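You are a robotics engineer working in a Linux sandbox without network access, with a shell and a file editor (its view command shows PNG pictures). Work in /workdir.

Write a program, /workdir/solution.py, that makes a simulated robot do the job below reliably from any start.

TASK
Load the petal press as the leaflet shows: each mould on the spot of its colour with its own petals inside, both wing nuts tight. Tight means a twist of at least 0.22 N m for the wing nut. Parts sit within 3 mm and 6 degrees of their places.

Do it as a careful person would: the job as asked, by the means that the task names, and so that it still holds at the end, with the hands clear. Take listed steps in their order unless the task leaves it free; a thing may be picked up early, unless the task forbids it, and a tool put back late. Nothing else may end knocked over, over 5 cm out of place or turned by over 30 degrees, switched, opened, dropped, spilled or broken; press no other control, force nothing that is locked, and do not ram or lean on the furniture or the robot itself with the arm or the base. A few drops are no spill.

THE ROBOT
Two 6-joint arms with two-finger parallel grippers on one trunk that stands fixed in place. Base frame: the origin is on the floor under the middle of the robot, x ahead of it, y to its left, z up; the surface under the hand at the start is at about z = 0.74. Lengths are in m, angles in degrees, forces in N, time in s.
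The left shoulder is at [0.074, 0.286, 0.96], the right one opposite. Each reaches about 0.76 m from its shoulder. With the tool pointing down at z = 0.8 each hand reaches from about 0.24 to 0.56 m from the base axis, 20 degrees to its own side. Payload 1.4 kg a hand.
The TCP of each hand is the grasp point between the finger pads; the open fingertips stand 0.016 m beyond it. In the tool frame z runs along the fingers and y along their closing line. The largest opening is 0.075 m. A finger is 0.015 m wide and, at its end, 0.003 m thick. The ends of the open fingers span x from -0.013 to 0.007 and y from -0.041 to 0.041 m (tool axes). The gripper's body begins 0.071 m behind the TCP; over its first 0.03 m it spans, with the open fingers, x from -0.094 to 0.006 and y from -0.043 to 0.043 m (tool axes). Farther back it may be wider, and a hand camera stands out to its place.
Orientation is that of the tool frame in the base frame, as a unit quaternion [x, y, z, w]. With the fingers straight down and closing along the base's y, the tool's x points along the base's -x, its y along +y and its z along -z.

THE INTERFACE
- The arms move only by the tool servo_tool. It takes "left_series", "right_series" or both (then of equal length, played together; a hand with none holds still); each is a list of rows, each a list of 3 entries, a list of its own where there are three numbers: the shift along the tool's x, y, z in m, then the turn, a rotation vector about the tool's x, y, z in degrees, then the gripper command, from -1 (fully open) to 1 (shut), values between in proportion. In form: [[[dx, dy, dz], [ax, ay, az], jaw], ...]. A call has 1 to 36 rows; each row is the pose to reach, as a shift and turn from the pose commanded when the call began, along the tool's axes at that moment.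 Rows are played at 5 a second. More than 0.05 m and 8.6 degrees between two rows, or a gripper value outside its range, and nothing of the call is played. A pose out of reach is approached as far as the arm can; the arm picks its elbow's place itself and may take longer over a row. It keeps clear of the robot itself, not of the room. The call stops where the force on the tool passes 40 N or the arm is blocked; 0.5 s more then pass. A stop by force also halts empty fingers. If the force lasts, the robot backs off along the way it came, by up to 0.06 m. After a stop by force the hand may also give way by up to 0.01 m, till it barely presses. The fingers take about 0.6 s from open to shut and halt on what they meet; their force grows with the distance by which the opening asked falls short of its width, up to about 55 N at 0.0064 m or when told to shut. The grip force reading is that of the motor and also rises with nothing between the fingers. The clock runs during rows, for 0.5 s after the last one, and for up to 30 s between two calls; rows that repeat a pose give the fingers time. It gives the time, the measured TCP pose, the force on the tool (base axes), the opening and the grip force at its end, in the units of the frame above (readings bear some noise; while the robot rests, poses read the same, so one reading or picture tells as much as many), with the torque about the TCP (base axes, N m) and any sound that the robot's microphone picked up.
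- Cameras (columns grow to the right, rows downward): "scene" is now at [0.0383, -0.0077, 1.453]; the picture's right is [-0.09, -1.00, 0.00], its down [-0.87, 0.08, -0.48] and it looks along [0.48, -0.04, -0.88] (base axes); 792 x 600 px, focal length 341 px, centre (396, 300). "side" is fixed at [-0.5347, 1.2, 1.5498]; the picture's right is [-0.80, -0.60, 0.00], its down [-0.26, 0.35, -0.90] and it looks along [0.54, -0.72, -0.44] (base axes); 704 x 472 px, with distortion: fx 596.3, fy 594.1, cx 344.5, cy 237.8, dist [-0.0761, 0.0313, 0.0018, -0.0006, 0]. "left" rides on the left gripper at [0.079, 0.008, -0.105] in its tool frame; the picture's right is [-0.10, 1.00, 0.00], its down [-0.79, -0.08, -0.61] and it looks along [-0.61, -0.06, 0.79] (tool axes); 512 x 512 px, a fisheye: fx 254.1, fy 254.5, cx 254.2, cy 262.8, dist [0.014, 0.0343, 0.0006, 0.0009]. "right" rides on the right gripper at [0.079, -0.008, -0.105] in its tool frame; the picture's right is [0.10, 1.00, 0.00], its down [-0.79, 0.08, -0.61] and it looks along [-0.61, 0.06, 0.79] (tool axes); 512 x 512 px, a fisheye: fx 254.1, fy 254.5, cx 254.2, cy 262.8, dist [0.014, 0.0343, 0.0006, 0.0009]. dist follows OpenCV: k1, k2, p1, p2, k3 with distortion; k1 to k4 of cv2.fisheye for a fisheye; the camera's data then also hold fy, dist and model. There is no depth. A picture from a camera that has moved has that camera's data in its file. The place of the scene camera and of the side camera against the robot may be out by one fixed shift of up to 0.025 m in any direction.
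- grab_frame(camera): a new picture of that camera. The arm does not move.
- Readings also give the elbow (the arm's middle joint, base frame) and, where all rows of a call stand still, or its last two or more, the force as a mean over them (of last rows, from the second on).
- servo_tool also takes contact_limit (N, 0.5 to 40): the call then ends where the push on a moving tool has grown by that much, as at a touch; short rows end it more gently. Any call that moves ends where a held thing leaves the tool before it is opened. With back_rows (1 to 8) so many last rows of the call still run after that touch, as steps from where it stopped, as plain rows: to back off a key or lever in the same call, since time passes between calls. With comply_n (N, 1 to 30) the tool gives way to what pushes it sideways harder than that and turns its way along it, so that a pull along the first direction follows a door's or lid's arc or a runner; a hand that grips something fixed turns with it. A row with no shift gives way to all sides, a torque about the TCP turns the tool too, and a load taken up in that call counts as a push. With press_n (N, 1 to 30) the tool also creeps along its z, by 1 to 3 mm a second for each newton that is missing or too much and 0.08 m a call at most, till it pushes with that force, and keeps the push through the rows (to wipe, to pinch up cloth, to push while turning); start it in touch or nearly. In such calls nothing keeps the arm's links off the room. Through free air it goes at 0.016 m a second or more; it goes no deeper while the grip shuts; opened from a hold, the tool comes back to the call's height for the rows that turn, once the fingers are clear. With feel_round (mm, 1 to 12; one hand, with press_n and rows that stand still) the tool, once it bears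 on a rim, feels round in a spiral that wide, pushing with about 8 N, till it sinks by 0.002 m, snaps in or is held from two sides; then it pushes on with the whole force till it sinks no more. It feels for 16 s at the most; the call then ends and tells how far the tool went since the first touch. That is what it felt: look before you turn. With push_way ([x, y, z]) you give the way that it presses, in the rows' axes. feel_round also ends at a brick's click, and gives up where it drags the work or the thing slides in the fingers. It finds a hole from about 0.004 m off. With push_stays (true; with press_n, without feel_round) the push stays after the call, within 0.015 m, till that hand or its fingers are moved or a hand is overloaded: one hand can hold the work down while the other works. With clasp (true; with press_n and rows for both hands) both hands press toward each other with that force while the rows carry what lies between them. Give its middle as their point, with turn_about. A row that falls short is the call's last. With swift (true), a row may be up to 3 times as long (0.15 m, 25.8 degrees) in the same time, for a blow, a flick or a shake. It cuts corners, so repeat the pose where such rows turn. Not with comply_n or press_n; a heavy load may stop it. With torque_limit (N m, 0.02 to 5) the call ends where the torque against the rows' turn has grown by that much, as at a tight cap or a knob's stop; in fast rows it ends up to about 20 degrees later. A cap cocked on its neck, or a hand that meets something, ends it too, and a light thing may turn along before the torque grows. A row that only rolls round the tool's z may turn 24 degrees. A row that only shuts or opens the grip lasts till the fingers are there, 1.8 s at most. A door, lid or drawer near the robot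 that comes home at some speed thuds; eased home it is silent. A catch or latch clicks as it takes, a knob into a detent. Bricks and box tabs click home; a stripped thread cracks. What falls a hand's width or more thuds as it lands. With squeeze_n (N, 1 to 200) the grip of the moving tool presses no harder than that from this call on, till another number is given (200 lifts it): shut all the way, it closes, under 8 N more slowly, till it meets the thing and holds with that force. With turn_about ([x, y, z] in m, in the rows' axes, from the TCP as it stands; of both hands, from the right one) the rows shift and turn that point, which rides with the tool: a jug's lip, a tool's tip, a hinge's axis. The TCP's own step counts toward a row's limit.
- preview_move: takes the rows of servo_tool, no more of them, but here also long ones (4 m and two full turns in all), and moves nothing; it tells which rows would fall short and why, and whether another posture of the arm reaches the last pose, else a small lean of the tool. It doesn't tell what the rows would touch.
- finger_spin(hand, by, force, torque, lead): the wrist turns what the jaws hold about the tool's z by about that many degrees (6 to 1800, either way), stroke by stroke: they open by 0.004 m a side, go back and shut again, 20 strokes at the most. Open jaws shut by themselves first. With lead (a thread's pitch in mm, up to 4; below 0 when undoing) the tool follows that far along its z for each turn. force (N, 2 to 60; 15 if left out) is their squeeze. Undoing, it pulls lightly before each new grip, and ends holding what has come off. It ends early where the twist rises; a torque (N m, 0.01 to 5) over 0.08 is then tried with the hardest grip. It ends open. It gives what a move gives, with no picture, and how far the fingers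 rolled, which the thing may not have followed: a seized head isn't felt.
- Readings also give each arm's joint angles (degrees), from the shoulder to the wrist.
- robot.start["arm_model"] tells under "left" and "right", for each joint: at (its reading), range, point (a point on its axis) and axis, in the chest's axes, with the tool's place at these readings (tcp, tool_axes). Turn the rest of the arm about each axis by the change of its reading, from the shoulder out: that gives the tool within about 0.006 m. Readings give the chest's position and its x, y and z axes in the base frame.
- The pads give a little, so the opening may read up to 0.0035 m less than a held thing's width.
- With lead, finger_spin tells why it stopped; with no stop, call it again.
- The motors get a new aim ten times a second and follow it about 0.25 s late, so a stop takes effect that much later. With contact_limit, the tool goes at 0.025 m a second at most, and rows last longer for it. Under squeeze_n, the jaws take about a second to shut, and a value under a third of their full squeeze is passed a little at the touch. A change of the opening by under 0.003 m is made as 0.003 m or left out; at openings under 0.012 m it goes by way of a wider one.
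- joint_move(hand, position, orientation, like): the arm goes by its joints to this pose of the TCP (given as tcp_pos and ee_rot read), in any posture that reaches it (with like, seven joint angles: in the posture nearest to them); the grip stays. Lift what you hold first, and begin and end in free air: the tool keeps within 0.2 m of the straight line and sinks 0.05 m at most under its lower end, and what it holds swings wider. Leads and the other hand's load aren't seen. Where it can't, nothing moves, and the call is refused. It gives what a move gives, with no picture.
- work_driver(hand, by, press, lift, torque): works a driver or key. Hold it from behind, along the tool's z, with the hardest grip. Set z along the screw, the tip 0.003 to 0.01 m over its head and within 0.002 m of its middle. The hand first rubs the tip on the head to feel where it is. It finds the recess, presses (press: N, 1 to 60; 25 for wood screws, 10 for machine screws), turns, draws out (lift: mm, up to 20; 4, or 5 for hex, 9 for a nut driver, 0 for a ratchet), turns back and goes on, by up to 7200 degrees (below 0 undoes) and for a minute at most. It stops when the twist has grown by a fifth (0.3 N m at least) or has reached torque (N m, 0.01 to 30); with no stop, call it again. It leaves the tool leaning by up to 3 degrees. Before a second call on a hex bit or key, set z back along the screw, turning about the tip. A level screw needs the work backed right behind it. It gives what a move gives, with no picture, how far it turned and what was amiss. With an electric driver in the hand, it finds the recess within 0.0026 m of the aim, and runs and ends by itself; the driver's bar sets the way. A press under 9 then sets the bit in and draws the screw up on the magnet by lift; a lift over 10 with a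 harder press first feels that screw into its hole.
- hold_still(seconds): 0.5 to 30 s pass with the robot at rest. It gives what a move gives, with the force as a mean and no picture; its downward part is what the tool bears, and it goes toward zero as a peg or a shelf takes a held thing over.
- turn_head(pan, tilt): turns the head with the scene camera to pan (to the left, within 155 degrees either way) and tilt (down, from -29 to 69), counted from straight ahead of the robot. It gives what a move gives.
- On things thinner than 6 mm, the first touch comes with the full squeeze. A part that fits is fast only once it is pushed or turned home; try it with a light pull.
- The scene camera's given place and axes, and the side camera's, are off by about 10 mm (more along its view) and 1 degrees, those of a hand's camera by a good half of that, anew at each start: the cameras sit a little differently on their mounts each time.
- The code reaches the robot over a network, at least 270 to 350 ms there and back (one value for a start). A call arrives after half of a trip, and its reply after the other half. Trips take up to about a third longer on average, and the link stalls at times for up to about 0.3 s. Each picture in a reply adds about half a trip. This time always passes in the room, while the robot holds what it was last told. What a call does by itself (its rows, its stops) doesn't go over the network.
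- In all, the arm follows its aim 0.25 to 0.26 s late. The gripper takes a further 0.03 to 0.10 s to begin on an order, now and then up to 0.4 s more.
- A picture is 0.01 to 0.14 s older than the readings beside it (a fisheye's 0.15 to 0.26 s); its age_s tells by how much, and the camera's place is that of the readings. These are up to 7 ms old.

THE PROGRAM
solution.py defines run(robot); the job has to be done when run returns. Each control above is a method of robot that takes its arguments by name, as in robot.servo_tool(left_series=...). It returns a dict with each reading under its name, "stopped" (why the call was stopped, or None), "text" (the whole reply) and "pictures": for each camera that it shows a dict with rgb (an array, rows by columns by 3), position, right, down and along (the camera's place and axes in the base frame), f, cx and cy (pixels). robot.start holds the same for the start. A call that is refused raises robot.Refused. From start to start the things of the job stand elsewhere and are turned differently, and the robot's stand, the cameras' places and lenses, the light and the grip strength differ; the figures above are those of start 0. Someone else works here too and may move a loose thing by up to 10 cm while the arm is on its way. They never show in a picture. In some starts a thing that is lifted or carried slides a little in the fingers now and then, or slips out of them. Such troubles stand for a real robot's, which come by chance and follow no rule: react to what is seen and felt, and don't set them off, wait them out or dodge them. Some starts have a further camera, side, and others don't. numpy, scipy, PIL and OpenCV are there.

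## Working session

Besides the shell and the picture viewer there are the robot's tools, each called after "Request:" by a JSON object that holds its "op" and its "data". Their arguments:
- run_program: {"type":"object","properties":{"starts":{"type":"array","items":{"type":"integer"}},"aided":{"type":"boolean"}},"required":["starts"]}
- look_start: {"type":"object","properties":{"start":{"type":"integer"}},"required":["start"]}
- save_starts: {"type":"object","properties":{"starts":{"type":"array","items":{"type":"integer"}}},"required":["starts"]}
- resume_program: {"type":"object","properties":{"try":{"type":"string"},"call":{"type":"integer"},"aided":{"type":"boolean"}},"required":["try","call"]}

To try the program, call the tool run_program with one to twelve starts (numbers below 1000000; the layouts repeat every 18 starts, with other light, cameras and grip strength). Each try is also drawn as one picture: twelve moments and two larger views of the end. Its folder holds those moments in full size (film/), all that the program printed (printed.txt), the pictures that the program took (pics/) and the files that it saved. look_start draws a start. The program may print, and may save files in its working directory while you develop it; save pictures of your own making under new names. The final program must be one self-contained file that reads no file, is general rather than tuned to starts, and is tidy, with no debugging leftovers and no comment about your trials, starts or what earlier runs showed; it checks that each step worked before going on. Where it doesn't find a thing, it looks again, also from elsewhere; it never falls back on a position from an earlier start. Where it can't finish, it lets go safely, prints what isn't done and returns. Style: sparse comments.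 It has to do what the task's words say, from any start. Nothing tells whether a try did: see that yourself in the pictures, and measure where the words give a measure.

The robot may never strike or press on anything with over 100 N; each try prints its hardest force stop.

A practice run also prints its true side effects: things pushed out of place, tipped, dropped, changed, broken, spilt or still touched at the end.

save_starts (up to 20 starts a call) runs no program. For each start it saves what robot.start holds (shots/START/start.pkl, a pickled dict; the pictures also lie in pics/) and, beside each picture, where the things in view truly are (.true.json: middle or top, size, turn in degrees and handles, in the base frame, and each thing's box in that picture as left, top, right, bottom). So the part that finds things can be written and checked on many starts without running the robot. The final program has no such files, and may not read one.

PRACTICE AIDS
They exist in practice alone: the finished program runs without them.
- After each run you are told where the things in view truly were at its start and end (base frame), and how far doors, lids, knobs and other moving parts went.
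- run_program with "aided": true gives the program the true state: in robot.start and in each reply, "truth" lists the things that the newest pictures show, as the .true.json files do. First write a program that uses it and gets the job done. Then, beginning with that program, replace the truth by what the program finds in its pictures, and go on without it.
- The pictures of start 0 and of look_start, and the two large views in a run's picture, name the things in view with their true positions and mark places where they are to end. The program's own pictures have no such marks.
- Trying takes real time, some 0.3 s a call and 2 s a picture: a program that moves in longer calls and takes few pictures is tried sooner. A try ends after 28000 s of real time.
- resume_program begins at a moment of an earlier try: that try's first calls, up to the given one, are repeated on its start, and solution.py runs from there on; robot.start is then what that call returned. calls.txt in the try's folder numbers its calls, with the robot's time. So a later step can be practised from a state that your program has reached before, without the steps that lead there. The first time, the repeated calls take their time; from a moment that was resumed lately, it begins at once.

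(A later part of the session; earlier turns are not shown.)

```bash
cd /workdir && cat src/find.py src/world.py src/shape.py
```

```text
# ---------------------------------------------------------------- finding parts anywhere on the table

CELL = 2 * MM
CORNER = np.array([0.12, -0.78])
CELLS = (350, 730)
LEAST = {"petal": 0.44, "sleeve": 0.65, "washer": 0.62, "nut": 0.65}
Found = namedtuple("Found", "score pose")


def likeliest(matches):
    return max(matches, key=lambda found: found.score, default=Found(0.0, None))


def resting(shape, tilt):
    """A part turned by a rotation vector, with its middle over the origin and its lowest point level with it."""
    T = pose(rot(tilt))
    return shifted(T, -np.r_[apply(T, shape.middle)[:2], apply(T, shape.corners)[:, 2].min()])


def tumbles(body):
    """The tilts in which a part may come to rest after a fall, as rotation vectors in its own axes."""
    propped = [(0, 0), *circle(18, n=8), *circle(36, n=8), *circle(77, n=4)]
    flipped = [(180, 0), *circle(154, n=8)]
    tilts = {"lower": propped + flipped, "lid": propped + flipped, "petal": propped + list(circle(55, n=8)),
             "sleeve": [(0, 0), (90, 0)], "washer": [(0, 0), (20, 0), (40, 0), (60, 0)],
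             "bar": grid((-25, 0, 25), (-6, -3, 0, 3, 6)), "nut": [(0, 0), (90, 0), (120, 0), *circle(20, n=4)]}
    rolled = [(89, 15, -15), (89, -15, 15)] * (body.kind == "nut")
    return np.radians([*at(tilts[body.kind], 0), *rolled])


def cell_of(P):
    index = np.clip(np.rint((P[..., :2] - CORNER) / CELL).astype(int), 0, np.array(CELLS) - 1)
    return index[..., 0], index[..., 1]


def disc(radius):
    return cv2.getStructuringElement(cv2.MORPH_ELLIPSE, (2 * round(radius / CELL) + 1,) * 2)


def opened(mask, radius):
    return cv2.morphologyEx(mask.astype(np.uint8), cv2.MORPH_OPEN, disc(radius)) > 0


def distance_from(mask):
    return cv2.distanceTransform((~mask).astype(np.uint8), cv2.DIST_L2, 5) * CELL


def solids(bodies):
    return [(b.shape, b.pose()) for b in bodies if b.known]


def in_view(view, shape, T, others):
    """The share of a part that is in the picture and not behind other things."""
    P = apply(T, shape.rows[::5, :3])
    free = view.lens.shows(view.pixels(P))
    if others:
        free &= cast(view.pose[:3, 3], P, others)[0] > 0.998
    return free.mean()


def probes(body):
    """Groups of (points on the part in mm, paint, weight) that tell it from its surroundings; the first is central."""
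    centre, paint = np.zeros((1, 2)), body.paint
    rim = np.r_[MOULD, (MOULD + np.roll(MOULD, 1, 0)) / 2]
    if body.kind == "base":
        spots = [(centre + (PITCH * (k - 1.5), 0), colour, 0.2) for k, colour in enumerate(PAIRS)]
        return [(centre, paint, 0.0), (grid((-136, -110, -50, 0, 50, 110, 136), (-35, 35)), paint, 1), *spots]
    if body.kind == "bar":
        return [(centre + (STUD, 0), "hole", 0.5), (centre - (STUD, 0), "hole", 0.5),
                (grid((-136, -110, -70, -25, 25, 70, 110, 136), (-8, 8)), "wood", 1)]
    if body.kind == "lid":
        return [(centre, paint, -0.3), (rim * 0.75, paint, 1), (rim * 1.4, paint, -0.7), (centre, PAIRS[paint], 0.3)]
    if body.kind == "lower":
        return [(centre, paint, 0.1), (rim * 0.75, paint, 1), (rim * 1.4, paint, -0.7),
                (circle(4, 0, 3, 4), PAIRS[paint], -1)]
    if body.kind == "petal":
        return [(centre, paint, 0.1), (PETALS[paint] * 0.8, paint, 1), (PETALS[paint] * 1.5, paint, -0.7)]
    inside, outside = {"sleeve": (5, 27), "washer": (8, 19), "nut": (6, 27)}[body.kind]
    return [(centre, paint, 0.0), (circle(inside, n=8), paint, 1), (circle(outside, n=12), paint, -1),
            (circle(outside, n=12), "wood", 0.3)]


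class Top:
    """A picture laid flat at some height over the table."""

    def __init__(self, view, level=TABLE + 12 * MM):
        self.view, self.level, self.eye, self.maps = view, level, view.pose[:3, 3].copy(), {}
        P = at(grid(*map(np.arange, CELLS)) * CELL + CORNER, self.level).reshape(*CELLS, 3)
        uv = view.lens.project(apply(inv(view.pose), P).astype(np.float32))
        self.points, self.shown = P, view.lens.shows(uv)
        self.hue = hue(sample(view.image, uv))

    def like(self, paint):
        if paint not in self.maps:
            light = self.hue[2]
            if paint == "hole":
                ring = disc(10 * MM) - np.pad(disc(8 * MM), 1)
                value = cv2.dilate(np.clip((cv2.erode(light, ring) - light) / 0.7, 0, 1), disc(6 * MM))
            elif paint == "black":
                value = np.clip((math.log(105) - light) / 0.3, 0, 1) * (1 - self.like("brass") * (light > math.log(70)))
            else:
                wanted, wood = hue(PAINTS[paint]), hue(PAINTS["wood"])
                apart = math.hypot(wanted[0] - wood[0], wanted[1] - wood[1])
                off = np.hypot(self.hue[0] - wanted[0], self.hue[1] - wanted[1]) / max(0.16, 0.45 * apart)
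                dim = (light - wanted[2]) / (0.75 if paint == "brass" else 0.55)
                value = 1 / (1 + np.square(np.square(off)) + np.square(np.square(dim)))
            self.maps[paint] = (value * self.shown).astype(np.float32)
        return self.maps[paint]

    def moved(self, P, z):
        """Points slid along their lines of sight to a height."""
        return self.eye + (P - self.eye) * (z - self.eye[2]) / (P[..., 2:] - self.eye[2])

    def covered(self, things):
        mask = np.zeros(CELLS, np.uint8)
        for shape, T in things:
            for _, corners, _ in shape.solids:
                P = apply(T, corners)
                if P[:, 2].max() < self.eye[2] - 0.01:
                    outline = np.stack(cell_of(self.moved(P, self.level))[::-1], -1)
                    cv2.fillConvexPoly(mask, cv2.convexHull(outline.astype(np.int32)), 1)
        return mask > 0

    def guesses(self, body, area, count):
        groups = probes(body)
        first = cv2.blur(self.like(groups[0][1]), ({"bar": 11, "lid": 19}.get(body.kind, 7),) * 2) * area
        if body.kind == "bar":
            first *= first >= cv2.dilate(first, disc(10 * MM))
        else:
            first[1::2] = first[:, 1::2] = 0
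        seeds = np.argwhere(first > 0.25)
        turns = {"base": 120, "bar": 360, "lid": 12, "lower": 12, "petal": 24}.get(body.kind, 1)
        yaws = np.arange(turns) * 2 * math.pi / turns
        R = rot_axis(2, yaws)[:, :2, :2]
        pad = 140
        flat_seeds = (seeds + pad) @ (CELLS[1] + 2 * pad, 1)
        score = np.zeros((len(seeds), turns), np.float32)
        for points, paint, weight in groups:
            like = np.pad(self.like(paint), pad).ravel()
            for p in (points - groups[0][0]) * MM / CELL:
                offset = np.rint(R @ p).astype(int) @ (CELLS[1] + 2 * pad, 1)
                score += weight / len(points) * like[flat_seeds[:, None] + offset]
        found = []
        while len(found) < count and score.size and score.max() > 0.25:
            i, k = np.unravel_index(score.argmax(), score.shape)
            xy = seeds[i] * CELL + CORNER - R[k] @ groups[0][0][0] * MM
            found.append((score[i, k] / sum(max(g[2], 0) for g in groups), np.r_[xy, self.level], yaws[k]))
            score[norm(seeds - seeds[i]) * CELL < 24 * MM] = 0
        return [f for f in found if f[0] > found[0][0] - 0.3]

    def floors(self, P, others, ground):
        reach = cast(self.eye, P[None], others)[0][0] if others else np.inf
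        under = self.eye[2] + (P - self.eye)[2] * reach
        return [ground] + [under] * (TABLE < float(under) < TABLE + 0.07)

    def rated(self, body, found, colour, others):
        shown = min(1, in_view(self.view, body.shape, found.pose, others) + 0.15)
        return Found((0.7 * found.score + 0.3 * colour) * shown, found.pose)

    def find(self, body, area, others, ground):
        """Matches of a part that lies level, on the ground or on other things."""
        for colour, P, yaw in self.guesses(body, area, 4):
            for floor in self.floors(P, others, ground):
                x, y, _ = self.moved(P, floor + HEIGHT[body.kind] * MM * (0.5 if body.kind == "sleeve" else 0.8))
                yield self.rated(body, best_turn(self.view, body, flat(x, y, floor, yaw), others), colour, others)

    def find_fallen(self, body, area, others):
        """Matches of a part that is propped up, on its side or upside down."""
        shape, turns = body.shape, 1 if body.kind == "bar" else 8
        for colour, P, yaw in self.guesses(body, area, 2):
            rough = []
            for floor, k, tilt in product(self.floors(P, others, TABLE), range(turns), tumbles(body)):
                T = flat(0, 0, floor, yaw + k * math.pi / 4) @ resting(shape, tilt)
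                middle = apply(T, shape.middle)
                T = shifted(T, self.moved(P, middle[2]) - middle)
                rough.append(snap(self.view, shape, T, others, 9 * MM, 2.8 * turns * DEG))
            level = likeliest(found for found in rough if tilt_of(found.pose) < DEG)
            for _, T in sorted(rough, key=lambda found: -found.score - (found is level))[:9]:
                score, T = snap_freely(self.view, shape, T, others)
                if body.kind == "lid" and T[2, 2] < 0 and not self.view.has_paint(T[:3, 3], body.paint):
                    continue
                yield self.rated(body, Found(score - 0.06 * min(tilt_of(T), 1), T), (colour + score) / 2, others)


def snap(view, shape, T, others, reach, swing):
    """Slides a part and turns it about the vertical until its edges meet the picture's."""
    pixel = max(norm(view.pose[:3, 3] - T[:3, 3]), 0.09) / view.lens.f[0]
    score = 0.0
    for step in (max(1.6 * pixel, reach / 4), 0.6 * pixel):
        edges = view.edges([(shape, T)], others, np.clip(shape.radius / pixel / 9, 1, 10))
        if len(edges) < 10:
            return Found(0.0, T)
        turn, middle = max(step / shape.radius, swing / 4), apply(T, shape.middle)
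        trials = grid(span(reach, step), span(reach, step), [0], [0], [0], span(swing, turn))
        fits = view.sweep(edges, [T], middle, trials, max(1.2, 0.9 * step / pixel))
        score, x = fits.max(), trials[fits.argmax()]
        T = shifted(turned(T, middle, x[5]), x[:3])
        reach, swing = min(reach, step), min(swing, turn)
    return Found(score, T)


def snap_freely(view, shape, T, others):
    """Also lets the part rise and tilt; the score is the share of its edges that the picture confirms."""
    eye, info = view.pose, np.diag(World.NOISE / sigmas(4, 4, 10, 10) ** 2)
    for widest in (5, 3):
        edges = view.edges([(shape, T)], others, 3)
        if len(edges) < 10:
            return Found(0.0, T)
        links, windows = [np.zeros((6, 6)), np.kron(np.eye(2), T[:3, :3])], widest * 0.76 ** np.arange(6)
        x, _, good = view.fit(edges, lambda x: (eye, [T @ twist(x)]), links, info, np.zeros(6), windows)
        T = T @ twist(x)
    return Found(np.average(good, weights=edges.weight), T)


def best_turn(view, body, T, others):
    turns, swing = {"base": (1, 3), "bar": (1, 1.5), "lid": (8, 22), "lower": (8, 22), "petal": (6, 25),
                    "nut": (6, 15)}.get(body.kind, (1, 0))
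    period, reach = math.pi if body.kind == "nut" else 2 * math.pi, 7 * MM * (body.seat is None)
    return likeliest(snap(view, body.shape, T @ flat(0, 0, 0, period * k / turns), others, reach, swing * DEG)
                     for k in range(turns))


# ---------------------------------------------------------------- what is where: one Kalman filter

def lever(link, start, end):
    link = link.copy()
    link[:3] += np.cross(link[3:].T, end - start).T
    return link


def sigmas(xy, z, tilt, yaw):
    return np.array([xy * MM, xy * MM, z * MM, tilt * DEG, tilt * DEG, yaw * DEG])


class Body:
    """A rigid thing whose pose is estimated against its parent: the room, the press or a hand."""

    def __init__(self, world, name, kind=None, shape=None, paint=None):
        self.world, self.name, self.kind, self.shape, self.paint = world, name, kind, shape, paint
        self.at = world.claim(self, 6)
        self.parent, self.local, self.seat = None, np.eye(4), None
        self.known = self.sure = False
        self.seen, self.support = 0, 0.0

    def put(self, T, sigma, parent=None):
        self.local = T if parent is None else inv(parent.pose()) @ T
        self.parent, self.known, self.seat = parent, True, None
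        self.world.reset(self.at, sigma)

    def yaw_doubt(self, rim):
        """The turn in degrees that shifts the rim by so many millimetres."""
        return 0.01 if self.kind in ROUND else rim * MM / self.shape.radius / DEG

    def move(self, T):
        self.local = twist(untwist(self.local @ inv(self.pose()) @ T))

    def forget(self):
        self.local, self.parent, self.known, self.seat = self.pose(), None, False, None

    def hang(self, parent):
        """Changes the parent, and keeps the pose and all that is known about it."""
        T, L = self.pose(), self.link()
        if parent is not None:
            L -= lever(parent.link(), parent.pose()[:3, 3], T[:3, 3])
        F = np.eye(len(self.world.P))
        F[self.at] = np.kron(np.eye(2), T[:3, :3].T) @ L
        self.world.P = F @ self.world.P @ F.T
        self.local, self.parent = T if parent is None else inv(parent.pose()) @ T, parent

    def doubt(self, shifts, turns, about):
        """Allows for shifts, and turns about a point, of about these sizes in the room's axes."""
        T, turns = self.pose(), np.reshape(turns, (-1, 3))
        V = np.r_[np.c_[shifts, np.zeros_like(shifts)], np.c_[np.cross(turns, T[:3, 3] - about), turns]]
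        V = V @ np.kron(np.eye(2), T[:3, :3])
        self.world.P[np.ix_(self.at, self.at)] += V.T @ V

    def pose(self, x=None):
        T = self.local if x is None else self.local @ twist(x[self.at])
        return T if self.parent is None else self.parent.pose(x) @ T

    def link(self):
        T = self.pose()
        if self.parent is None:
            L = np.zeros((6, len(self.world.P)))
        else:
            L = lever(self.parent.link(), self.parent.pose()[:3, 3], T[:3, 3])
        L[:3, self.at[:3]] = L[3:, self.at[3:]] = T[:3, :3]
        return L

    def absorb(self, x):
        self.local = twist(untwist(self.local @ twist(x[self.at])))

    def fallen(self):
        return tilt_of(self.pose()) > (2 if self.kind == "bar" else 9) * DEG

    def missed(self):
        return self.seen >= 12 and self.support < 0.42

    def gone(self):
        return self.seen >= (20 if self.seat is None else 50) and self.support < 0.18


class World:
    NOISE = 3.0

    def __init__(self):
        self.nodes, self.P = [], np.zeros((0, 0))

    def claim(self, node, size):
        self.nodes.append(node)
        self.P = np.pad(self.P, (0, size))
        index = np.arange(len(self.P) - size, len(self.P))
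        self.reset(index, 1e-5)
        return index

    def reset(self, index, sigma):
        self.fade(index, 0.0, sigma)

    def fade(self, index, keep, sigma):
        self.P[index] *= keep
        self.P[:, index] *= keep
        self.P[index, index] += (1 - keep ** 2) * np.square(sigma)

    def loosen(self, index, sigma):
        self.P[index, index] += np.square(sigma)

    def absorb(self, x, P):
        for node in self.nodes:
            node.absorb(x)
        self.P = (P + P.T) / 2


class Match:
    """Brings the modelled edges onto one picture; x is the correction of the world found so far."""

    def __init__(self, world, view, camera, bodies, screens=()):
        self.world, self.view, self.camera, self.bodies, self.screens = world, view, camera, bodies, screens
        self.x = np.zeros(len(world.P))
        self.P = world.P.copy()

    def model(self, x, bodies):
        return self.camera.pose(x), [b.pose(x) for b in bodies]

    def edges(self, bodies, spacing):
        self.view.pose = self.camera.pose(self.x)
        others = [(b.shape, b.pose(self.x)) for b in self.bodies if b not in bodies]
        others += [(shape, node.pose(self.x)) for shape, node in self.screens if node not in bodies]
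        return self.view.edges([(b.shape, b.pose(self.x)) for b in bodies], others, spacing)

    def search(self, bodies, spacing, least=1.2, rounds=4):
        """Tries a grid along the most uncertain directions, as long as these shift the edges by pixels."""
        for _ in range(rounds):
            edges = self.edges(bodies, spacing)
            if len(edges) < 8:
                return
            plain = (edges.inner != edges.outer) & ~edges.shiny
            edges = edges[plain] if plain.sum() > 40 else edges
            edges = edges[::len(edges) // 160 + 1]
            eye, poses = self.model(self.x, bodies)
            P, uv, normal, J = self.view.place(edges, poses)
            eye, own = eye[:3, 3], self.camera.link()
            links = np.array([lever(b.link(), T[:3, 3], eye) - own for b, T in zip(bodies, poses)])
            G = (np.concatenate([J, np.cross((P - eye)[:, None], J)], 2) @ links[edges.owner]).reshape(-1, len(self.x))
            root = np.linalg.cholesky(self.P)
            M = G @ root
            size, way = np.linalg.eigh(M.T @ M / len(edges))
            size, way = np.sqrt(size[-3:]), root @ way[:, -3:]
            if size[-1] < least:
                return
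            step = max(1.5, (np.prod(6.5 * size + 2) / 2500) ** (1 / 3))
            trials = grid(*[span(3.2, step / s) for s in size])
            moved = (uv + (trials @ (G @ way).T).reshape(len(trials), -1, 2)).astype(np.float32)
            fits = self.view.contrast(edges, moved, normal.astype(np.float32), max(1.8, 0.9 * step))
            score = fits @ edges.weight / edges.weight.sum() - 0.006 * (trials ** 2).sum(1)
            self.x = self.x + way @ trials[score.argmax()]
            self.P = self.P - way * (size ** 2 / (size ** 2 + (0.65 * step) ** 2)) @ way.T

    def fit(self, bodies, spacing=4.0, windows=(3, 2, 1.4, 1, 0.8, 0.7)):
        """Returns the share of the edge samples that the picture confirms."""
        edges = self.edges(bodies, spacing)
        for b in bodies:
            b.seen, b.support = 0, 0.0
        if len(edges) < 6:
            return 0.0
        links = [node.link() for node in (self.camera, *bodies)]
        self.x, H, good = self.view.fit(edges, lambda x: self.model(x, bodies), links,
                                        np.linalg.inv(self.world.P) * World.NOISE, self.x, windows)
        self.P = np.linalg.inv(H) * World.NOISE
        for i in np.unique(edges.owner):
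            mine = edges.owner == i
            bodies[i].seen, bodies[i].support = mine.sum(), np.average(good[mine], weights=edges.weight[mine])
        return np.average(good, weights=edges.weight)


# ---------------------------------------------------------------- shapes (built in mm, stored in m)

PAINTS = {
    "wood": (195, 162, 110), "beech": (212, 166, 102), "slate": (97, 103, 93), "white": (242, 236, 218),
    "blue": (84, 122, 172), "teal": (82, 146, 124), "yellow": (230, 190, 72), "orange": (230, 126, 62),
    "pink": (243, 152, 162), "purple": (178, 136, 202), "red": (180, 66, 72), "black": (57, 53, 46),
    "hole": (35, 32, 25), "steel": (175, 170, 158), "brass": (145, 100, 28),
}
PAINT = {name: i for i, name in enumerate(PAINTS)}
COLOURS = np.array(list(PAINTS.values()), np.float32)
SHINY = np.isin(list(PAINTS), ["steel", "brass"])
VIVID = np.isin(list(PAINTS), ["pink", "purple", "red", "orange"])


def circle(r, x=0.0, y=0.0, n=20):
    a = np.arange(n) * 2 * math.pi / n
    r = r * 2 / (1 + math.cos(math.pi / n))
    return np.c_[x + r * np.cos(a), y + r * np.sin(a)]


def rectangle(x0, x1, y0, y1):
    return np.array([(x0, y0), (x1, y0), (x1, y1), (x0, y1)], float)


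def mirrored(half):
    half = np.array(half, float)
    return np.r_[half, half[half[:, 0] > 0][::-1] * (-1, 1)]


def at(outline, z):
    return np.c_[outline, np.full(len(outline), float(z))]


def prism(outline, z0, z1):
    return np.r_[at(outline, z0), at(outline, z1)]


class Shape:
    """Convex solids and printed marks, with samples along every edge that a camera can see."""
    STEP, PLANES = 2.0 * MM, 24

    def __init__(self):
        self.solids, self.rows = [], []

    def line(self, a, b, sides, paints, smooth):
        n = max(1, round(norm(b - a) / self.STEP))
        for t in (np.arange(n) + 0.5) / n:
            self.rows.append(np.r_[a + t * (b - a), unit(b - a), *sides[0], *sides[1], paints, smooth])

    def solid(self, points, paint, seen=True):
        V = np.array(points, float) * MM
        hull = ConvexHull(V)
        E = hull.equations
        faces = E[np.sort(np.unique(E.round(4) + 0.0, axis=0, return_index=True)[1])]
        self.solids.append((faces, V[hull.vertices], PAINT[paint]))
        for i, near in enumerate(hull.neighbors if seen else ()):
            for k, j in enumerate(near):
                fold = E[i, :3] @ E[j, :3]
                if j > i and fold < 0.9995:
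                    a, b = V[np.delete(hull.simplices[i], k)]
                    sides = []
                    for f, g in ((E[i], E[j]), (E[j], E[i])):
                        inward = unit(f[:3] * fold - g[:3])
                        span = ((V[abs(V @ f[:3] + f[3]) < 1e-6] - a) @ inward).max()
                        sides.append((f[:3], inward * span))
                    self.line(a, b, sides, (PAINT[paint],) * 2, fold > 0.85)
        return self

    def mark(self, outline, z, paint, ground, up=1):
        V = at(outline, z) * MM
        for a, b in zip(V, np.roll(V, -1, 0)):
            inward = np.cross(UP, unit(b - a)) * 10 * MM
            self.line(a, b, [(up * UP, inward), (up * UP, -inward)], (PAINT[paint], PAINT[ground]), False)
        return self

    def done(self):
        size = max(self.PLANES, *(len(s[0]) for s in self.solids))
        self.planes = np.array([np.resize(s[0], (size, 4)) for s in self.solids])
        self.paints = np.array([s[2] for s in self.solids])
        self.centres = np.array([(s[1].min(0) + s[1].max(0)) / 2 for s in self.solids])
        self.radii = np.array([norm(s[1] - c).max() for s, c in zip(self.solids, self.centres)])
        self.corners = np.concatenate([s[1] for s in self.solids])
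        self.middle = (self.corners.min(0) + self.corners.max(0)) / 2
        self.radius = norm(self.corners - self.middle).max()
        rows = np.array(self.rows).reshape(-1, 21)
        keep = np.ones(len(rows), bool)
        for n, s in ((rows[:, 6:9], rows[:, 9:12]), (rows[:, 12:15], rows[:, 15:18])):
            keep &= self.gap(rows[:, :3] + 0.1 * MM * (n + unit(s))) > 0
        self.rows = rows[keep]
        self.rank = np.arange(len(self.rows)) * 0.618034 % 1
        return self

    def gap(self, P):
        """A lower bound on the distance of points from the shape, negative inside it."""
        return np.min([(P @ s[0][:, :3].T + s[0][:, 3]).max(-1) for s in self.solids], 0)
```

```bash
cd /workdir && cat an60.py; cat src/snap.py src/devtail.py src/x2.py; sed -n '/^590 /,/^602 /p' runs/020_start91/notes.txt | cut -c1-220 | head -50
```

```text
from lv import *
import dev
run=sys.argv[1];L,R,B,maps=opening(run);name=sys.argv[2];ims=[]
for n in map(int,sys.argv[3:]):
    while L[n]['call']!='grab_frame': n+=1
    c,p=pic(L[n]);v=View(p);restore(B,pickle.loads(L[n+1]['state']),maps);a=B.arms[c=='right'];v.pose=(B.head if c=='scene' else a.camera).pose()
    b=[b for b in B.parts if b.name.startswith(name)][0];b.forget();t=time.time();print(n,c)
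    ok=B.seek(Top(v),b,0.5,() if c=='scene' else a.screens);print(round(time.time()-t,1))
    u=v.pixels(b.pose()[:3,3][None])[0].astype(int);h=30 if c=='scene' else 75;u=np.clip(u,h,np.array(v.lens.size)-h)
    ims.append(draw(v,solids(B.parts),[],300//(2*h),(u[0]-h,u[1]-h,u[0]+h,u[1]+h)))
    if ok and b.fallen():
        t=time.time();m=Planner(B,b).plan(None);print('  plan',round(m.cost,1),m.arm.name,round(m.grip.lean/DEG),m.grip.width,show(m.end),round(time.time()-t,1))
mont(ims,'a.png',min(6,len(ims)),1,flip=False)

import pickle, time, traceback
np.set_printoptions(precision=1,suppress=True,linewidth=200)
def show(T): return '(%.1f %.1f %.1f y%.1f t%.1f)'%(T[0,3]/MM,T[1,3]/MM,(T[2,3]-TABLE*(T[2,3]>.5))/MM,yaw_of(T)/DEG,tilt_of(T)/DEG)
def snapshot(B):
    N=B.world.nodes
    def enc(v): return ('node',N.index(v)) if isinstance(v,(Body,Arm)) else v
    skip=('world','shape','robot','chain','fingers','screens','at')
    return dict(P=B.world.P,nodes=[{k:enc(v) for k,v in n.__dict__.items() if k not in skip and not(k=='reply' and v.get('pictures'))} for n in N])
def restore(B,S,maps):
    N=B.world.nodes;B.world.P=S['P'].copy();B.__dict__.update(maps)
    for n,d in zip(N,S['nodes']):
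        for k,v in d.items(): setattr(n,k,N[v[1]] if isinstance(v,tuple) and v and isinstance(v[0],str) and v[0]=='node' else v.copy() if isinstance(v,np.ndarray) else v)
def readlog(f):
    L=[]
    with open(f,'rb') as h:
        while True:
            try: L.append(pickle.load(h))
            except Exception: return L

cv2.setNumThreads(0)
class Cap(BaseException): pass
class Logged:
    def __init__(s,r): s.r=r;s.start=r.start;s.Refused=r.Refused;s.n=0;s.t=0;s.f=open('log.pkl','wb');s.txt=open('notes.txt','w');s.bench=None;s.maps=False;s.put(dict(call='start',reply=dict(r.start)))
    def put(s,e): pickle.dump(dict(e,n=s.n),s.f);s.f.flush()
    def __getattr__(s,name):
        def call(**k):
            if s.t>CAP: raise Cap('time cap')
            B=s.bench;st=pickle.dumps(snapshot(B))
            if not s.maps and B.mapped is not None: s.maps=True;s.put(dict(call='maps',maps={a:getattr(B,a) for a in('table','whole_table','from_edge','from_tall','wall','mapped')}))
            try: r=getattr(s.r,name)(**k)
            except s.Refused as e: note('REFUSED',name,e);raise
            s.n+=1;s.t=r.get('t',s.t);e=dict(r)
            e['pictures']={c:dict(p,rgb=cv2.imencode('.png',p['rgb'],[cv2.IMWRITE_PNG_COMPRESSION,1])[1]) for c,p in (r.get('pictures') or {}).items()}
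            s.put(dict(call=name,args=k,reply=e,state=st))
            extra=[l for l in r['text'].split('\n') if not l.startswith(('t:','left_','right_','chest','head pan','left joints allow','right joints allow'))]
            if extra and name!='grab_frame': note('TEXT',name,extra)
            return r
        return call
LOG=None;CAP=2400
def note(*a): print('%d t%.0f'%(LOG.n,LOG.t),*[round(float(x),2) if isinstance(x,(float,np.floating)) else np.array(x) if isinstance(x,tuple) else x for x in a],file=LOG.txt,flush=True)
def record(*a): pass
import builtins
def print(*a,**k):
    if 'file' in k: builtins.print(*a,**k)
    else:
        note('PRINT',*a)
        if isinstance(a[0],Exception) and not isinstance(a[0],Trouble): note('BUG',traceback.format_exc());builtins.print('BUG',repr(a[0])[:150])
def run(robot):
    global LOG
    LOG=Logged(robot);t0=time.time();job=Job(LOG);LOG.bench=job.bench
    try: main(job)
    except (Exception,Cap): note(traceback.format_exc());builtins.print(traceback.format_exc()[-600:])
    builtins.print('real',round(time.time()-t0),'cpu',round(time.process_time()),'calls',LOG.n)
def main(job): job.work()
def main(job):
    global CAP
    CAP=4000;job.PATIENCE=10
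    job.work()
    builtins.print(job.undone()[:3],'t',round(LOG.t))
590 t1538 track right camera 0.76 missed: [('blue lid', 15, 0.4), ('teal lid', 46, 0.4), ('teal lower mould', 30, 0.06)]
590 t1538 THREAD 9.55
593 t1555 TEXT servo_tool ['stops so far: 1, the hardest at 40 N', 'stopped in row 15 (right hand): the force on the tool passed its limit at 40 N (the readings are from after the stop); the commanded pose is now the mea
593 t1555 PRINT the right arm stopped in row 15 (right hand): the force on the tool passed its limit at 40 N (the readings are from after the stop); the commanded pose is now the measured one
594 t1557 TEXT servo_tool ['stops so far: 1, the hardest at 40 N']
595 t1560 TEXT servo_tool ['stops so far: 1, the hardest at 40 N']
596 t1562 TEXT servo_tool ['stops so far: 1, the hardest at 40 N']
597 t1562 track right camera 0.78 missed: [('base', 146, 0.0), ('white lid', 32, 0.0), ('blue lid', 29, 0.0), ('teal lid', 22, 0.0), ('yellow lid', 19, 0.0), ('white lower mould', 14, 0.0), ('clamp bar', 143, 0.01), ('wa
598 t1571 TEXT servo_tool ['stops so far: 1, the hardest at 40 N']
599 t1571 track head camera 0.27 missed: [('base', 97, 0.0), ('white lid', 16, 0.0), ('blue lid', 15, 0.0), ('teal lid', 14, 0.0), ('yellow lid', 16, 0.0), ('clamp bar', 86, 0.02), ('nut 2', 14, 0.0)]
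599 t1571 seek base 0.36 (715.2 -10.1 0.0 y93.9 t0.0)
599 t1571 seek clamp bar 0.48 (435.6 -276.6 0.0 y129.8 t0.0)
599 t1571 seek fallen clamp bar 0.51 (437.3 -282.2 8.9 y125.0 t22.0)
599 t1571 seek white lid 0.3 (548.6 -228.2 0.0 y77.3 t0.0)
599 t1571 seek blue lid 0.26 (437.2 -337.6 6.0 y-141.8 t0.0)
599 t1571 seek teal lid 0.29 (408.4 -300.3 0.0 y-134.9 t0.0)
599 t1571 seek yellow lid 0.32 (376.4 -252.3 0.0 y-140.0 t0.0)
599 t1571 seek nut 2 0.75 (562.3 -421.8 0.0 y-22.1 t0.0)
599 t1571 PLAN nut 1 right 0 37.5 5.5 False (356.1 -180.7 77.3 y-7.8 t40.2) (320.0 -200.0 0.0 y150.0 t0.0)
600 t1584 TEXT joint_move ['stops so far: 1, the hardest at 40 N']
601 t1593 TEXT servo_tool ['stops so far: 1, the hardest at 40 N']
602 t1595 TEXT servo_tool ['stops so far: 1, the hardest at 40 N']
```

```bash
cd /workdir && ls runs | wc -l; grep -H "seek base" runs/*/notes.txt | awk -F'[: ]' '$2>12' | cut -c1-120 | awk -F: '!s[$1]++'; for r in 015 017 019 020; do echo RUN $r; python sm.py $r | grep -o "== [0-9]*\|<[^>]*>" | tr '\n' ' ' | sed 's/== /\n== /g' | cut -c1-330; echo; done
```

```text
121
runs/011_start3/notes.txt:420 t1162 seek base 0.32 (626.8 -234.2 0.0 y-91.2 t0.0)
runs/020_start91/notes.txt:599 t1571 seek base 0.36 (715.2 -10.1 0.0 y93.9 t0.0)
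runs/020_start95/notes.txt:733 t2004 seek base 0.31 (499.5 -119.9 0.0 y-76.1 t0.0)
RUN 015

== 19 <S1 not seated> <BAR does not go in> <BAR does not go in> <BAR does not go in> <BAR does not go in> <BAR does not go in> <BAR does not go in> <Not done: BAR not fitted; W1 not fitted; W2 not fitted; N1 n> 
== 20 <yM not as it was> <wP not as it was> <wP not as it was> <fingers do not get round wP> <wP not as it was> <right arm stopped in row 4 (right hand): held thing left too> <left arm stopped in row 5 (left hand): held thing left tool> <The press loaded and tight.> 
== 22 <bM not as it was> <S2 not seated> <N2 not as it was> <fingers do not get round N2> <The press loaded and tight.> 
== 24 <things have moved near tP> <The press loaded and tight.> 
== 29 <bP not as it was> <The press loaded and tight.> 
== 31 <left arm stopped in row 6 (left hand): held thing left tool> <things have moved near S2> <things have moved near S2> <things have moved near S2> <things have moved near S2> <things have moved near S2> <things have moved near S2> <Not done: S1 not fitted; S2 not fitted; BAR not fitted; W1 n> 
== 32 <tM not as it was> <The press loaded and tight.> 
== 33 <The press loaded and tight.> 
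== 34 <right arm stopped in row 6 (right hand): force on tool passe> <The press loaded and tight.> 
== 35 <yM does not go in> <The press loaded and tight.> 

RUN 017

== 36 <right arm stopped in row 8 (right hand): held thing left too> <The press loaded and tight.> 
== 37 <The press loaded and tight.> 
== 38 <fingers do not get round N2> <The press loaded and tight.> 
== 39 <right arm stopped in row 13 (right hand): held thing left to> <yM not as it was> <tM has slipped out> <yM not as it was> <yM not as it was> <yM not as it was> <yM not as it was> <yM not as it was> <things have moved near yM> <Not done: yM not fitted; wP not fitted; bP not fitted; tP no> 
== 41 <The press loaded and tight.> 
== 43 <The press loaded and tight.> 
== 44 <grip on N2 failed> <fingers do not get round N2> <fingers do not get round N2> <The press loaded and tight.> 
== 45 <The press loaded and tight.> 
== 46 <things have moved near bM> <things have moved near bM> <The press loaded and tight.> 
== 48 <bL not as it was> <yL has slipped out> <yL has slipped out> <The press loaded and tight.> 
== 49 <things have moved near S2> <The press loaded and tight.> 
== 51 <The press loaded and tight.> 

RUN 019

== 57 <The press loaded and tight.> 
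== 58 <bM not seated> <N2 not as it was> <The press loaded and tight.> 
== 60 <tM not as it was> <fingers do not get round tM> <things have moved near tP> <right arm stopped in row 16 (right hand): held thing left to> <tL has slipped out> <right arm stopped in row 5 (right hand): held thing left too> <The press loaded and tight.> 
== 65 <tM not as it was> <The press loaded and tight.> 
== 68 <yP does not go in> <right arm stopped in row 6 (right hand): held thing left too> <right arm stopped in row 10 (right hand): held thing left to> <The press loaded and tight.> 
== 70 <wP not seated> <grip on wP failed> <grip on wP failed> <grip on wP failed> <bL not as it was> 
== 71 <yM not as it was> <left arm stopped in row 7 (left hand): held thing left tool> <The press loaded and tight.> 
== 76 <bM not seated> <tL not as it was> <left arm stopped in row 5 (left hand): held thing left tool> <right arm stopped in row 5 (right hand): held thing left too> <The press loaded and tight.> 
== 78 <wM not as it was> <fingers do not get round N2> <fingers do not get round N2> <The press loaded and tight.> 
== 83 <bM has slipped out> <BAR not as it was> <The press loaded and tight.> 
== 86 <yM not as it was> <wP does not go in> <The press loaded and tight.> 
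== 88 <grip on yM failed> <yM not as it was> <fingers do not get round tM> <The press loaded and tight.> 

RUN 020

== 70 <fingers do not get round tM> <The press loaded and tight.> 
== 90 <The press loaded and tight.> 
== 91 <right arm stopped in row 15 (right hand): force on tool pass> <things have moved near N1> <found no way to fit BAR> <yL not as it was> <yL not as it was> <found no way to fit wL, bL, tL, yL> <yL not as it was> <yL not as it was> <yL not as it was> <yL not as it was> <Not done: wL not fitted; bL not fitted; tL not fitted; 
== 92 <left arm stopped in row 3 (left hand): held thing left tool> <left arm stopped in row 3 (left hand): held thing left tool> <The press loaded and tight.> 
== 95 <N2 has slipped out> <left arm stopped in row 6 (left hand): held thing left tool> <N2 not as it was> <fingers do not get round N2> <N1 not as it was> <The press loaded and tight.> 
== 97 <tM not as it was> <The press loaded and tight.> 
== 98 <things have moved near wL> <The press loaded and tight.> 
== 99 <The press loaded and tight.> 
== 100 <fingers do not get round yM> <tL has slipped out> <yL not as it was> <fingers do not get round yL> <grip on N1 failed> <The press loaded and tight.> 
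== 102 <The press loaded and tight.> 
== 103 <N1 does not go in> <The press loaded and tight.> 
== 105 <left arm stopped in row 7 (left hand): held thing left tool> <S1 not seated> <The press loaded and tight.> 
```

```bash
cd /workdir && cat src/view.py | sed -n 1,230p; cat lv.py | head -40; cat dev.py
```

```text
def shade(normal):
    return 0.62 + 0.38 * np.clip(normal[:, 2:], -0.3, 1)


def hue(colour):
    c = np.log(np.asarray(colour, np.float32) + 8)
    return c[..., 0] - c[..., 1], c[..., 1] - c[..., 2], c[..., 0] * 0.4 + c[..., 1] * 0.6


def likeness(colour, paint):
    """Whether colours could be these paints in any light, from 0 to 1; shadows are warmer."""
    seen, wanted = hue(colour), hue(COLOURS[paint])
    slack = np.where(SHINY[paint] | (paint == PAINT["hole"]), 9, 0.24 + 0.2 * np.hypot(*wanted[:2])).astype(np.float32)
    off = (np.square(seen[0] - wanted[0] - 0.03) + np.square(seen[1] - wanted[1] - 0.05)) / slack ** 2
    return 1 / (1 + off * off * off)


def sample(image, uv):
    flat_uv = np.ascontiguousarray(uv, np.float32).reshape(len(uv), -1, 2)
    out = cv2.remap(image, flat_uv, None, cv2.INTER_LINEAR, borderMode=cv2.BORDER_REPLICATE)
    return out.reshape(uv.shape[:-1] + image.shape[2:])


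def cast(eye, points, things):
    """First solid on each ray from the eye: its range as a share of the point's, its paint and its normal."""
    d = points - eye
    n = len(d)
    reach, paint, normal = np.full(n, np.inf), np.full(n, PAINT["wood"]), np.tile(UP, (n, 1))
    centres = np.concatenate([apply(T, s.centres) for s, T in things]) - eye
    radii = np.concatenate([s.radii for s, _ in things])
    along = unit(d) @ centres.T
    ray, solid = np.nonzero(((centres ** 2).sum(1) - along ** 2 < radii ** 2) & (along > -radii))
    if not len(ray):
        return reach, paint, normal
    N = np.concatenate([s.planes[..., :3] @ T[:3, :3].T for s, T in things]).astype(np.float32)
    height = np.concatenate([s.planes @ np.r_[apply(inv(T), eye), 1] for s, T in things]).astype(np.float32)
    rate = (N[solid] @ d[ray, :, None].astype(np.float32))[..., 0] + np.float32(1e-12)
    t = -height[solid] / rate
    enter = np.where(rate < 0, t, 0)
    face, first = enter.argmax(1), enter.max(1)
    hits = np.nonzero((first > 0) & (first < np.where(rate > 0, t, np.inf).min(1)))[0]
    hits = hits[np.argsort(-first[hits])]
    reach[ray[hits]] = first[hits]
    paint[ray[hits]] = np.concatenate([s.paints for s, _ in things])[solid[hits]]
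    normal[ray[hits]] = N[solid[hits], face[hits]]
    return reach, paint, normal


class Edges:
    """Visible edge samples: owner, place and direction on the owner, and a filter matched to the colour step."""

    def __init__(self, **fields):
        self.__dict__.update(fields)

    def __len__(self):
        return len(self.owner)

    def __getitem__(self, keep):
        return Edges(**{k: v[keep] for k, v in self.__dict__.items()})


class View:
    DIMMEST, GREY, SWELL = 0.4, 150, 8.0

    def __init__(self, picture):
        self.lens = Lens(picture)
        self.pose = camera_pose(picture)
        self.image = cv2.GaussianBlur(picture["rgb"].astype(np.float32), (0, 0), 0.6)
        self.balance()

    def balance(self):
        """Scales the colours so that the table top has its standard colour."""
        w, h = self.lens.size
        uv = np.stack(np.meshgrid(np.arange(4, w, 6), np.arange(4, h, 6)), -1).reshape(-1, 2)
        c = self.image[uv[:, 1], uv[:, 0]] + 1
        P = self.on_plane(uv, TABLE)
        rg, gb = np.log(c[:, 0] / c[:, 1]), np.log(c[:, 1] / c[:, 2])
        wood = (c[:, 0] > 80) & (rg > 0.04) & (rg < 0.4) & (gb > 0.18) & (gb < 0.75)
        wood &= (abs(P[:, 0] - 0.45) < 0.25) & (abs(P[:, 1]) < 0.8)
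        if wood.sum() > 30:
            self.image *= COLOURS[PAINT["wood"]] / np.median(c[wood], 0)

    def pixels(self, P):
        return self.lens.project(apply(inv(self.pose), P))

    def has_paint(self, P, paint):
        return likeness(sample(self.image, self.pixels(P[None]))[0], PAINT[paint]) > 0.5

    def on_plane(self, uv, z):
        d = self.lens.rays(uv) @ self.pose[:3, :3].T
        return self.pose[:3, 3] + d * (z - self.pose[2, 3]) / np.minimum(d[..., 2:], -1e-3)

    def edges(self, things, others=(), spacing=4.0):
        eye = self.pose[:3, 3]
        parts = []
        for i, (shape, T) in enumerate(things):
            rows = shape.rows
            sight = apply(inv(T), eye) - rows[:, :3]
            scale = self.lens.f[0] / norm(sight)
            sight = unit(sight)
            one, two = (rows[:, 6:9] * sight).sum(1) > 0, (rows[:, 12:15] * sight).sum(1) > 0
            across = np.cross(rows[:, 3:6], sight)
            dense = shape.STEP * scale * norm(across) / spacing
            keep = np.where(rows[:, 20] > 0, one ^ two, one | two) & (shape.rank < dense)
            rows, one, two = rows[keep], one[keep], two[keep]
            across = unit(across[keep]) * scale[keep, None]
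            rows[~one, 6:20] = rows[~one][:, [*range(12, 18), *range(6, 12), 19, 18]]
            width, width2 = (rows[:, 9:12] * across).sum(1), (rows[:, 15:18] * across).sum(1)
            both = one & two
            thin = np.where(both, np.minimum(abs(width), abs(width2)), abs(width)) < 2.5
            thin &= rows[:, 20] == 0
            D = rows[:, 3:6] * np.sign(width)[:, None]
            N1, N2 = rows[:, 6:9] @ T[:3, :3].T, rows[:, 12:15] @ T[:3, :3].T
            part = np.c_[np.full(len(rows), i), rows[:, :3], D, apply(T, rows[:, :3]), N1, N2, rows[:, 18:20],
                         both, thin]
            parts.append(part[~(both & thin)])
        A = np.concatenate(parts)
        A = A[self.lens.shows(self.pixels(A[:, 7:10])) & (A[:, 9] > TABLE - 3 * MM)]
        P, N1, N2, both = A[:, 7:10], A[:, 10:13], A[:, 13:16], A[:, 18] > 0
        reach, behind, normal = cast(eye, P + 0.3 * MM * unit(N1 + N2), [*things, *others])
        inner, outer = A[:, 16].astype(int), np.where(both, A[:, 17], behind).astype(int)
        a, b = COLOURS[inner] * shade(N1), COLOURS[outer] * shade(np.where(both[:, None], N2, normal))
        spread = 900 * np.eye(3) + 0.04 * (a[:, :, None] * a[:, None] + b[:, :, None] * b[:, None])
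        by_hue = VIVID[inner] & (inner != outer)
        spread[by_hue] += 0.3 * ((b[:, :, None] * b[:, None])[by_hue] + self.GREY ** 2)
        match = np.linalg.solve(spread, (b - a)[..., None])[..., 0]
        match /= np.maximum((match * (b - a)).sum(1), 1e-9)[:, None]
        shiny = SHINY[inner] | SHINY[outer]
        foot = ~both & (N2[:, 2] < -0.7) & ((P[:, 2] < TABLE + 2 * MM) | (reach < 1.02))
        weight = np.where(A[:, 19] > 0, 0.4, 1) * np.where(foot, 0.4, 1) * np.where(inner == outer, 0.6, 1)
        light, dark = a.sum(1) ** 2, b.sum(1) ** 2
        found = Edges(glare=0.25 * (light - dark) / (light + dark) * ~shiny,
                      owner=A[:, 0].astype(int), P=A[:, 1:4], D=A[:, 4:7], match=match.astype(np.float32),
                      shiny=shiny, weight=weight, inner=inner, outer=outer, level=(a + b).sum(1).astype(np.float32))
        return found[(reach > 1) & (shiny | (norm(b - a) > 25))]

    def place(self, edges, poses):
        """World points, pixels, image normals, and the shift along each normal per unit of world shift."""
        T = np.asarray(poses)[edges.owner]
        P = np.einsum("nij,nj->ni", T[:, :3, :3], edges.P) + T[:, :3, 3]
        uv, J = self.lens.slopes(apply(inv(self.pose), P))
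        J = J @ self.pose[:3, :3].T
        t = unit(np.einsum("nij,nj->ni", J, np.einsum("nij,nj->ni", T[:, :3, :3], edges.D)))
        return P, uv, np.c_[t[:, 1], -t[:, 0]], J

    def response(self, edges, uv, normal, span):
        """How much the picture looks like each expected step, every half pixel along its normal."""
        s = np.arange(-span - 2, span + 1.01, 0.5)
        c = sample(self.image, uv[:, None] + s[None, :, None] * normal[:, None])
        own, c = likeness(c[:, :-6], edges.inner[:, None]), c[:, 2:]
        step = c[:, 4:] - c[:, :-4]
        r = 1.5 * (step @ edges.match[:, :, None])[..., 0]
        r[edges.shiny] = norm(step[edges.shiny]) / 70
        return s[4:-2], r / np.clip((c[:, 4:] + c[:, :-4]).sum(-1) / edges.level[:, None], self.DIMMEST, 1), own

    def peaks(self, edges, uv, normal, span, count=4):
        s, r, own = self.response(edges, uv, normal, span)
        a, b, c = r[:, :-4], r[:, 2:-2], r[:, 4:]
        top = (b > r[:, 1:-3]) & (b >= r[:, 3:-1]) & (b > 0.2)
        where = s[2:-2] + np.clip(0.5 * (a - c) / np.minimum(a - 2 * b + c, -1e-6), -0.5, 0.5)
        where -= edges.glare[:, None]
        strength = np.where(top, np.minimum(b, 0.8) / 0.8 * own[:, 2:-2], 0)
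        best = np.argsort(-strength * (1 - 0.3 * abs(where) / span), 1)[:, :count]
        return np.take_along_axis(where, best, 1), np.take_along_axis(strength, best, 1)

    def contrast(self, edges, uv, normal, gap=1.8):
        """How well each sample fits at pixels uv (trials x samples x 2), from 0 to 1."""
        a, b = sample(self.image, uv - gap * normal), sample(self.image, uv + gap * normal)
        r = np.einsum("hnc,nc->hn", b - a, edges.match)
        r[:, edges.shiny] = norm((b - a)[:, edges.shiny]) / 70
        r /= np.clip(np.einsum("hnc->hn", a + b) / edges.level, self.DIMMEST, 1)
        return np.clip(r, 0, 0.8) / 0.8 * (likeness(a, edges.inner) if self.lens.k is not None else 1)

    def sweep(self, edges, poses, about, trials, gap=1.8):
        """Mean fit for each small trial twist of the things about a point."""
        P, uv, normal, J = self.place(edges, poses)
        G = np.concatenate([J, np.cross((P - about)[:, None], J)], 2).astype(np.float32)
        moved = uv.astype(np.float32) + (trials.astype(np.float32) @ G.reshape(-1, 6).T).reshape(len(trials), -1, 2)
        return self.contrast(edges, moved, normal.astype(np.float32), gap) @ edges.weight / edges.weight.sum()

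    def fit(self, edges, model, links, info, x, windows=(3, 2, 1.4, 1, 0.8, 0.7)):
        """Robust edge fit. model(x) gives the camera's and the things' poses, links their twists per unit of x.
        Each outline may swell or shrink a little, as blur and glare make it do."""
        for stage in (windows[:3], windows[3:]):
            self.pose, poses = model(x)
            P, uv, normal, J = self.place(edges, poses)
            where, strength = self.peaks(edges, uv, normal, 2 * stage[0] + 1)
            g = np.einsum("ni,nij->nj", normal, J)
            G = np.c_[g, np.cross(P - self.pose[:3, 3], g)]
            groups = []
            for i in np.unique(edges.owner):
                B = links[i + 1].copy()
                B[:3] += np.cross(B[3:].T, self.pose[:3, 3] - poses[i][:3, 3]).T
                groups.append((edges.owner == i, B - links[0]))
            moved, outline = np.zeros(len(edges)), edges.inner != edges.outer
            for window in stage:
                like = strength * np.exp(-0.5 * ((where - moved[:, None]) / window) ** 2)
                total = like.sum(1) + 1e-9
                target = (like * where).sum(1) / total
                w = edges.weight * total / (total + 0.25) / max(window, 0.8) ** 2
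                H, b = info.copy(), -info @ x
                swell = w * outline / (np.bincount(edges.owner, w * outline)[edges.owner] + self.SWELL)
                for m, B in groups:
                    GW = G[m].T * w[m]
                    GW -= np.outer(GW @ outline[m], swell[m])
                    H += B.T @ (GW @ G[m]) @ B
                    b += B.T @ (GW @ target[m])
                step = np.linalg.solve(H, b)
                for m, B in groups:
                    moved[m] = G[m] @ (B @ step)
                    moved[m] += outline[m] * np.clip(swell[m] @ (target - moved)[m], -0.6, 0.6)
            x = x + step
        self.pose = model(x)[0]
        return x, H, (strength * (abs(where - moved[:, None]) < 1.0)).max(1) > 0.35


def grid(*axes):
    return np.stack(np.meshgrid(*axes, indexing="ij"), -1).reshape(-1, len(axes))


def span(limit, step):
    n = int(math.ceil(limit / step - 0.3))
    return np.arange(-n, n + 1) * step
"""lv.py run n1 n2 ... [o] [c=x0,y0,x1,y1] [s=scale] [k=cols] : pictures of a log (o: overlay of the state after it)"""
from dev import *
import dev
exec(open('/workdir/src/snap.py').read())
class Fake:
    def grab_frame(self,camera): return dict(pictures={camera:self.pic})
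from idx import Log
def opening(run):
    L=Log(run);R=Fake();R.start=L['start']['reply'];job=Job(R);R.job=job
    return L,R,job.bench,L['maps']['maps'] if 'maps' in L else {}
def state(L,B,maps,n):
    while 'state' not in L[n]: n+=1
    restore(B,pickle.loads(L[n]['state']),maps)
def notes(run,word): return [(int(l.split()[0]),l.strip()) for l in open(f'/workdir/runs/{run}/notes.txt') if word in l and l[0].isdigit()]
def runs(k): return sorted([r.split('/')[-1] for r in glob.glob(f'/workdir/runs/{k}_*')],key=lambda r:int(r.split('start')[1]))
def pic(e):
    c,p=list(e['reply']['pictures'].items())[0];return c,dict(p,rgb=cv2.imdecode(p['rgb'],1))
if __name__=='__main__':
    A=sys.argv[2:];O=dict(a.split('=') for a in A if '=' in a);L,R,B,maps=opening(sys.argv[1]);ims=[]
    crop=eval(O.get('c','110,130,400,390'));s=int(O.get('s',2))
    for n in [int(a) for a in A if a.isdigit()]:
        while L[n]['call']!='grab_frame': n+=1
        c,p=pic(L[n]);v=View(p)
        if 'o' in A and n+1 in L:
            restore(B,pickle.loads(L[n+1]['state']),maps);a=B.arms[c=='right'];v.pose=(B.head if c=='scene' else a.camera).pose()
            m=draw(v,solids(B.parts),[] if c=='scene' else [(sh,nd.pose()) for sh,nd in a.screens],s,crop)
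        else:
            m=cv2.resize((255*np.clip(p['rgb'][crop[1]:crop[3],crop[0]:crop[2],::-1]/255,0,1)**float(O.get('g',.8))).astype('uint8'),None,fx=s,fy=s,interpolation=cv2.INTER_CUBIC)
        m=np.ascontiguousarray(m);cv2.putText(m,'%d %s'%(n,c),(5,18),0,0.6,(0,255,255),2);ims.append(m)
    mont(ims,O.get('f','a.png'),int(O.get('k',min(3,len(ims)))),1,flip=False)
import pickle,glob,sys,json,time,os
os.environ['OPENBLAS_NUM_THREADS']='1'
for _f in [f for f in('kin','cam','shape','view','parts','world','find','arm','bench','plan','job') if os.path.exists(f'/workdir/src/{f}.py')]: exec(compile(open(f'/workdir/src/{_f}.py').read(),_f,'exec'))
from mont import mont
np.set_printoptions(precision=2,suppress=True,linewidth=200)
def T_of(r,h): return pose(Rotation.from_quat(r[h+'_ee_rot']).as_matrix(), r[h+'_tcp_pos'])
def draw(v,things,others=(),s=3,crop=None,spacing=3,gamma=0.8):
    e=v.edges(things,others,spacing);P,uv,n,J=v.place(e,[T for _,T in things])
    m=cv2.resize((255*np.clip(v.image[...,::-1]/255,0,1)**gamma).astype('uint8'),None,fx=s,fy=s,interpolation=cv2.INTER_CUBIC)
    if len(e):
      w,st=v.peaks(e,uv,n,3);ok=((abs(w)<1)*st).max(1)>0.3
      for p,o in zip((uv+.5)*s-.5,ok): cv2.circle(m,(int(p[0]*16),int(p[1]*16)),14,(0,255,0) if o else (0,0,255),-1,cv2.LINE_AA,4)
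    if crop: m=m[crop[1]*s:crop[3]*s,crop[0]*s:crop[2]*s]
    return m
from scipy.spatial import cKDTree
def dshape(build,p,h=0.02):
    s0=build(p);D=[]
    for k in range(len(p)):
        q=np.array(p,float);q[k]+=h;s=build(q)
        key=lambda r:np.c_[r[:,:3],0.01*(r[:,6:9]+r[:,12:15])]
        j=cKDTree(key(s.rows)).query(key(s0.rows))[1];d=s.rows[j,:3]-s0.rows[:,:3];t=s.rows[j,3:6]
        d-=t*(d*t).sum(1)[:,None];d[norm(d)>h*MM*80]=0;D.append(d/h)
    return s0,cKDTree(s0.rows[:,:3]),np.stack(D,-1)
def linear(v,e,poses,win=0.8):
    P,uv,n,J=v.place(e,poses);wh,st=v.peaks(e,uv,n,2*win+1.5)
    like=st*np.exp(-.5*(wh/win)**2);tot=like.sum(1)+1e-9
    return P,np.einsum('ni,nij->nj',n,J),(like*wh).sum(1)/tot,e.weight*tot/(tot+.25),uv,n
def note(*a): print(*a)
def show(T): return '(%.1f %.1f %.1f y%.1f t%.1f)'%(T[0,3]/MM,T[1,3]/MM,(T[2,3]-TABLE*(T[2,3]>.5))/MM,yaw_of(T)/DEG,tilt_of(T)/DEG)
def record(*a): pass
```

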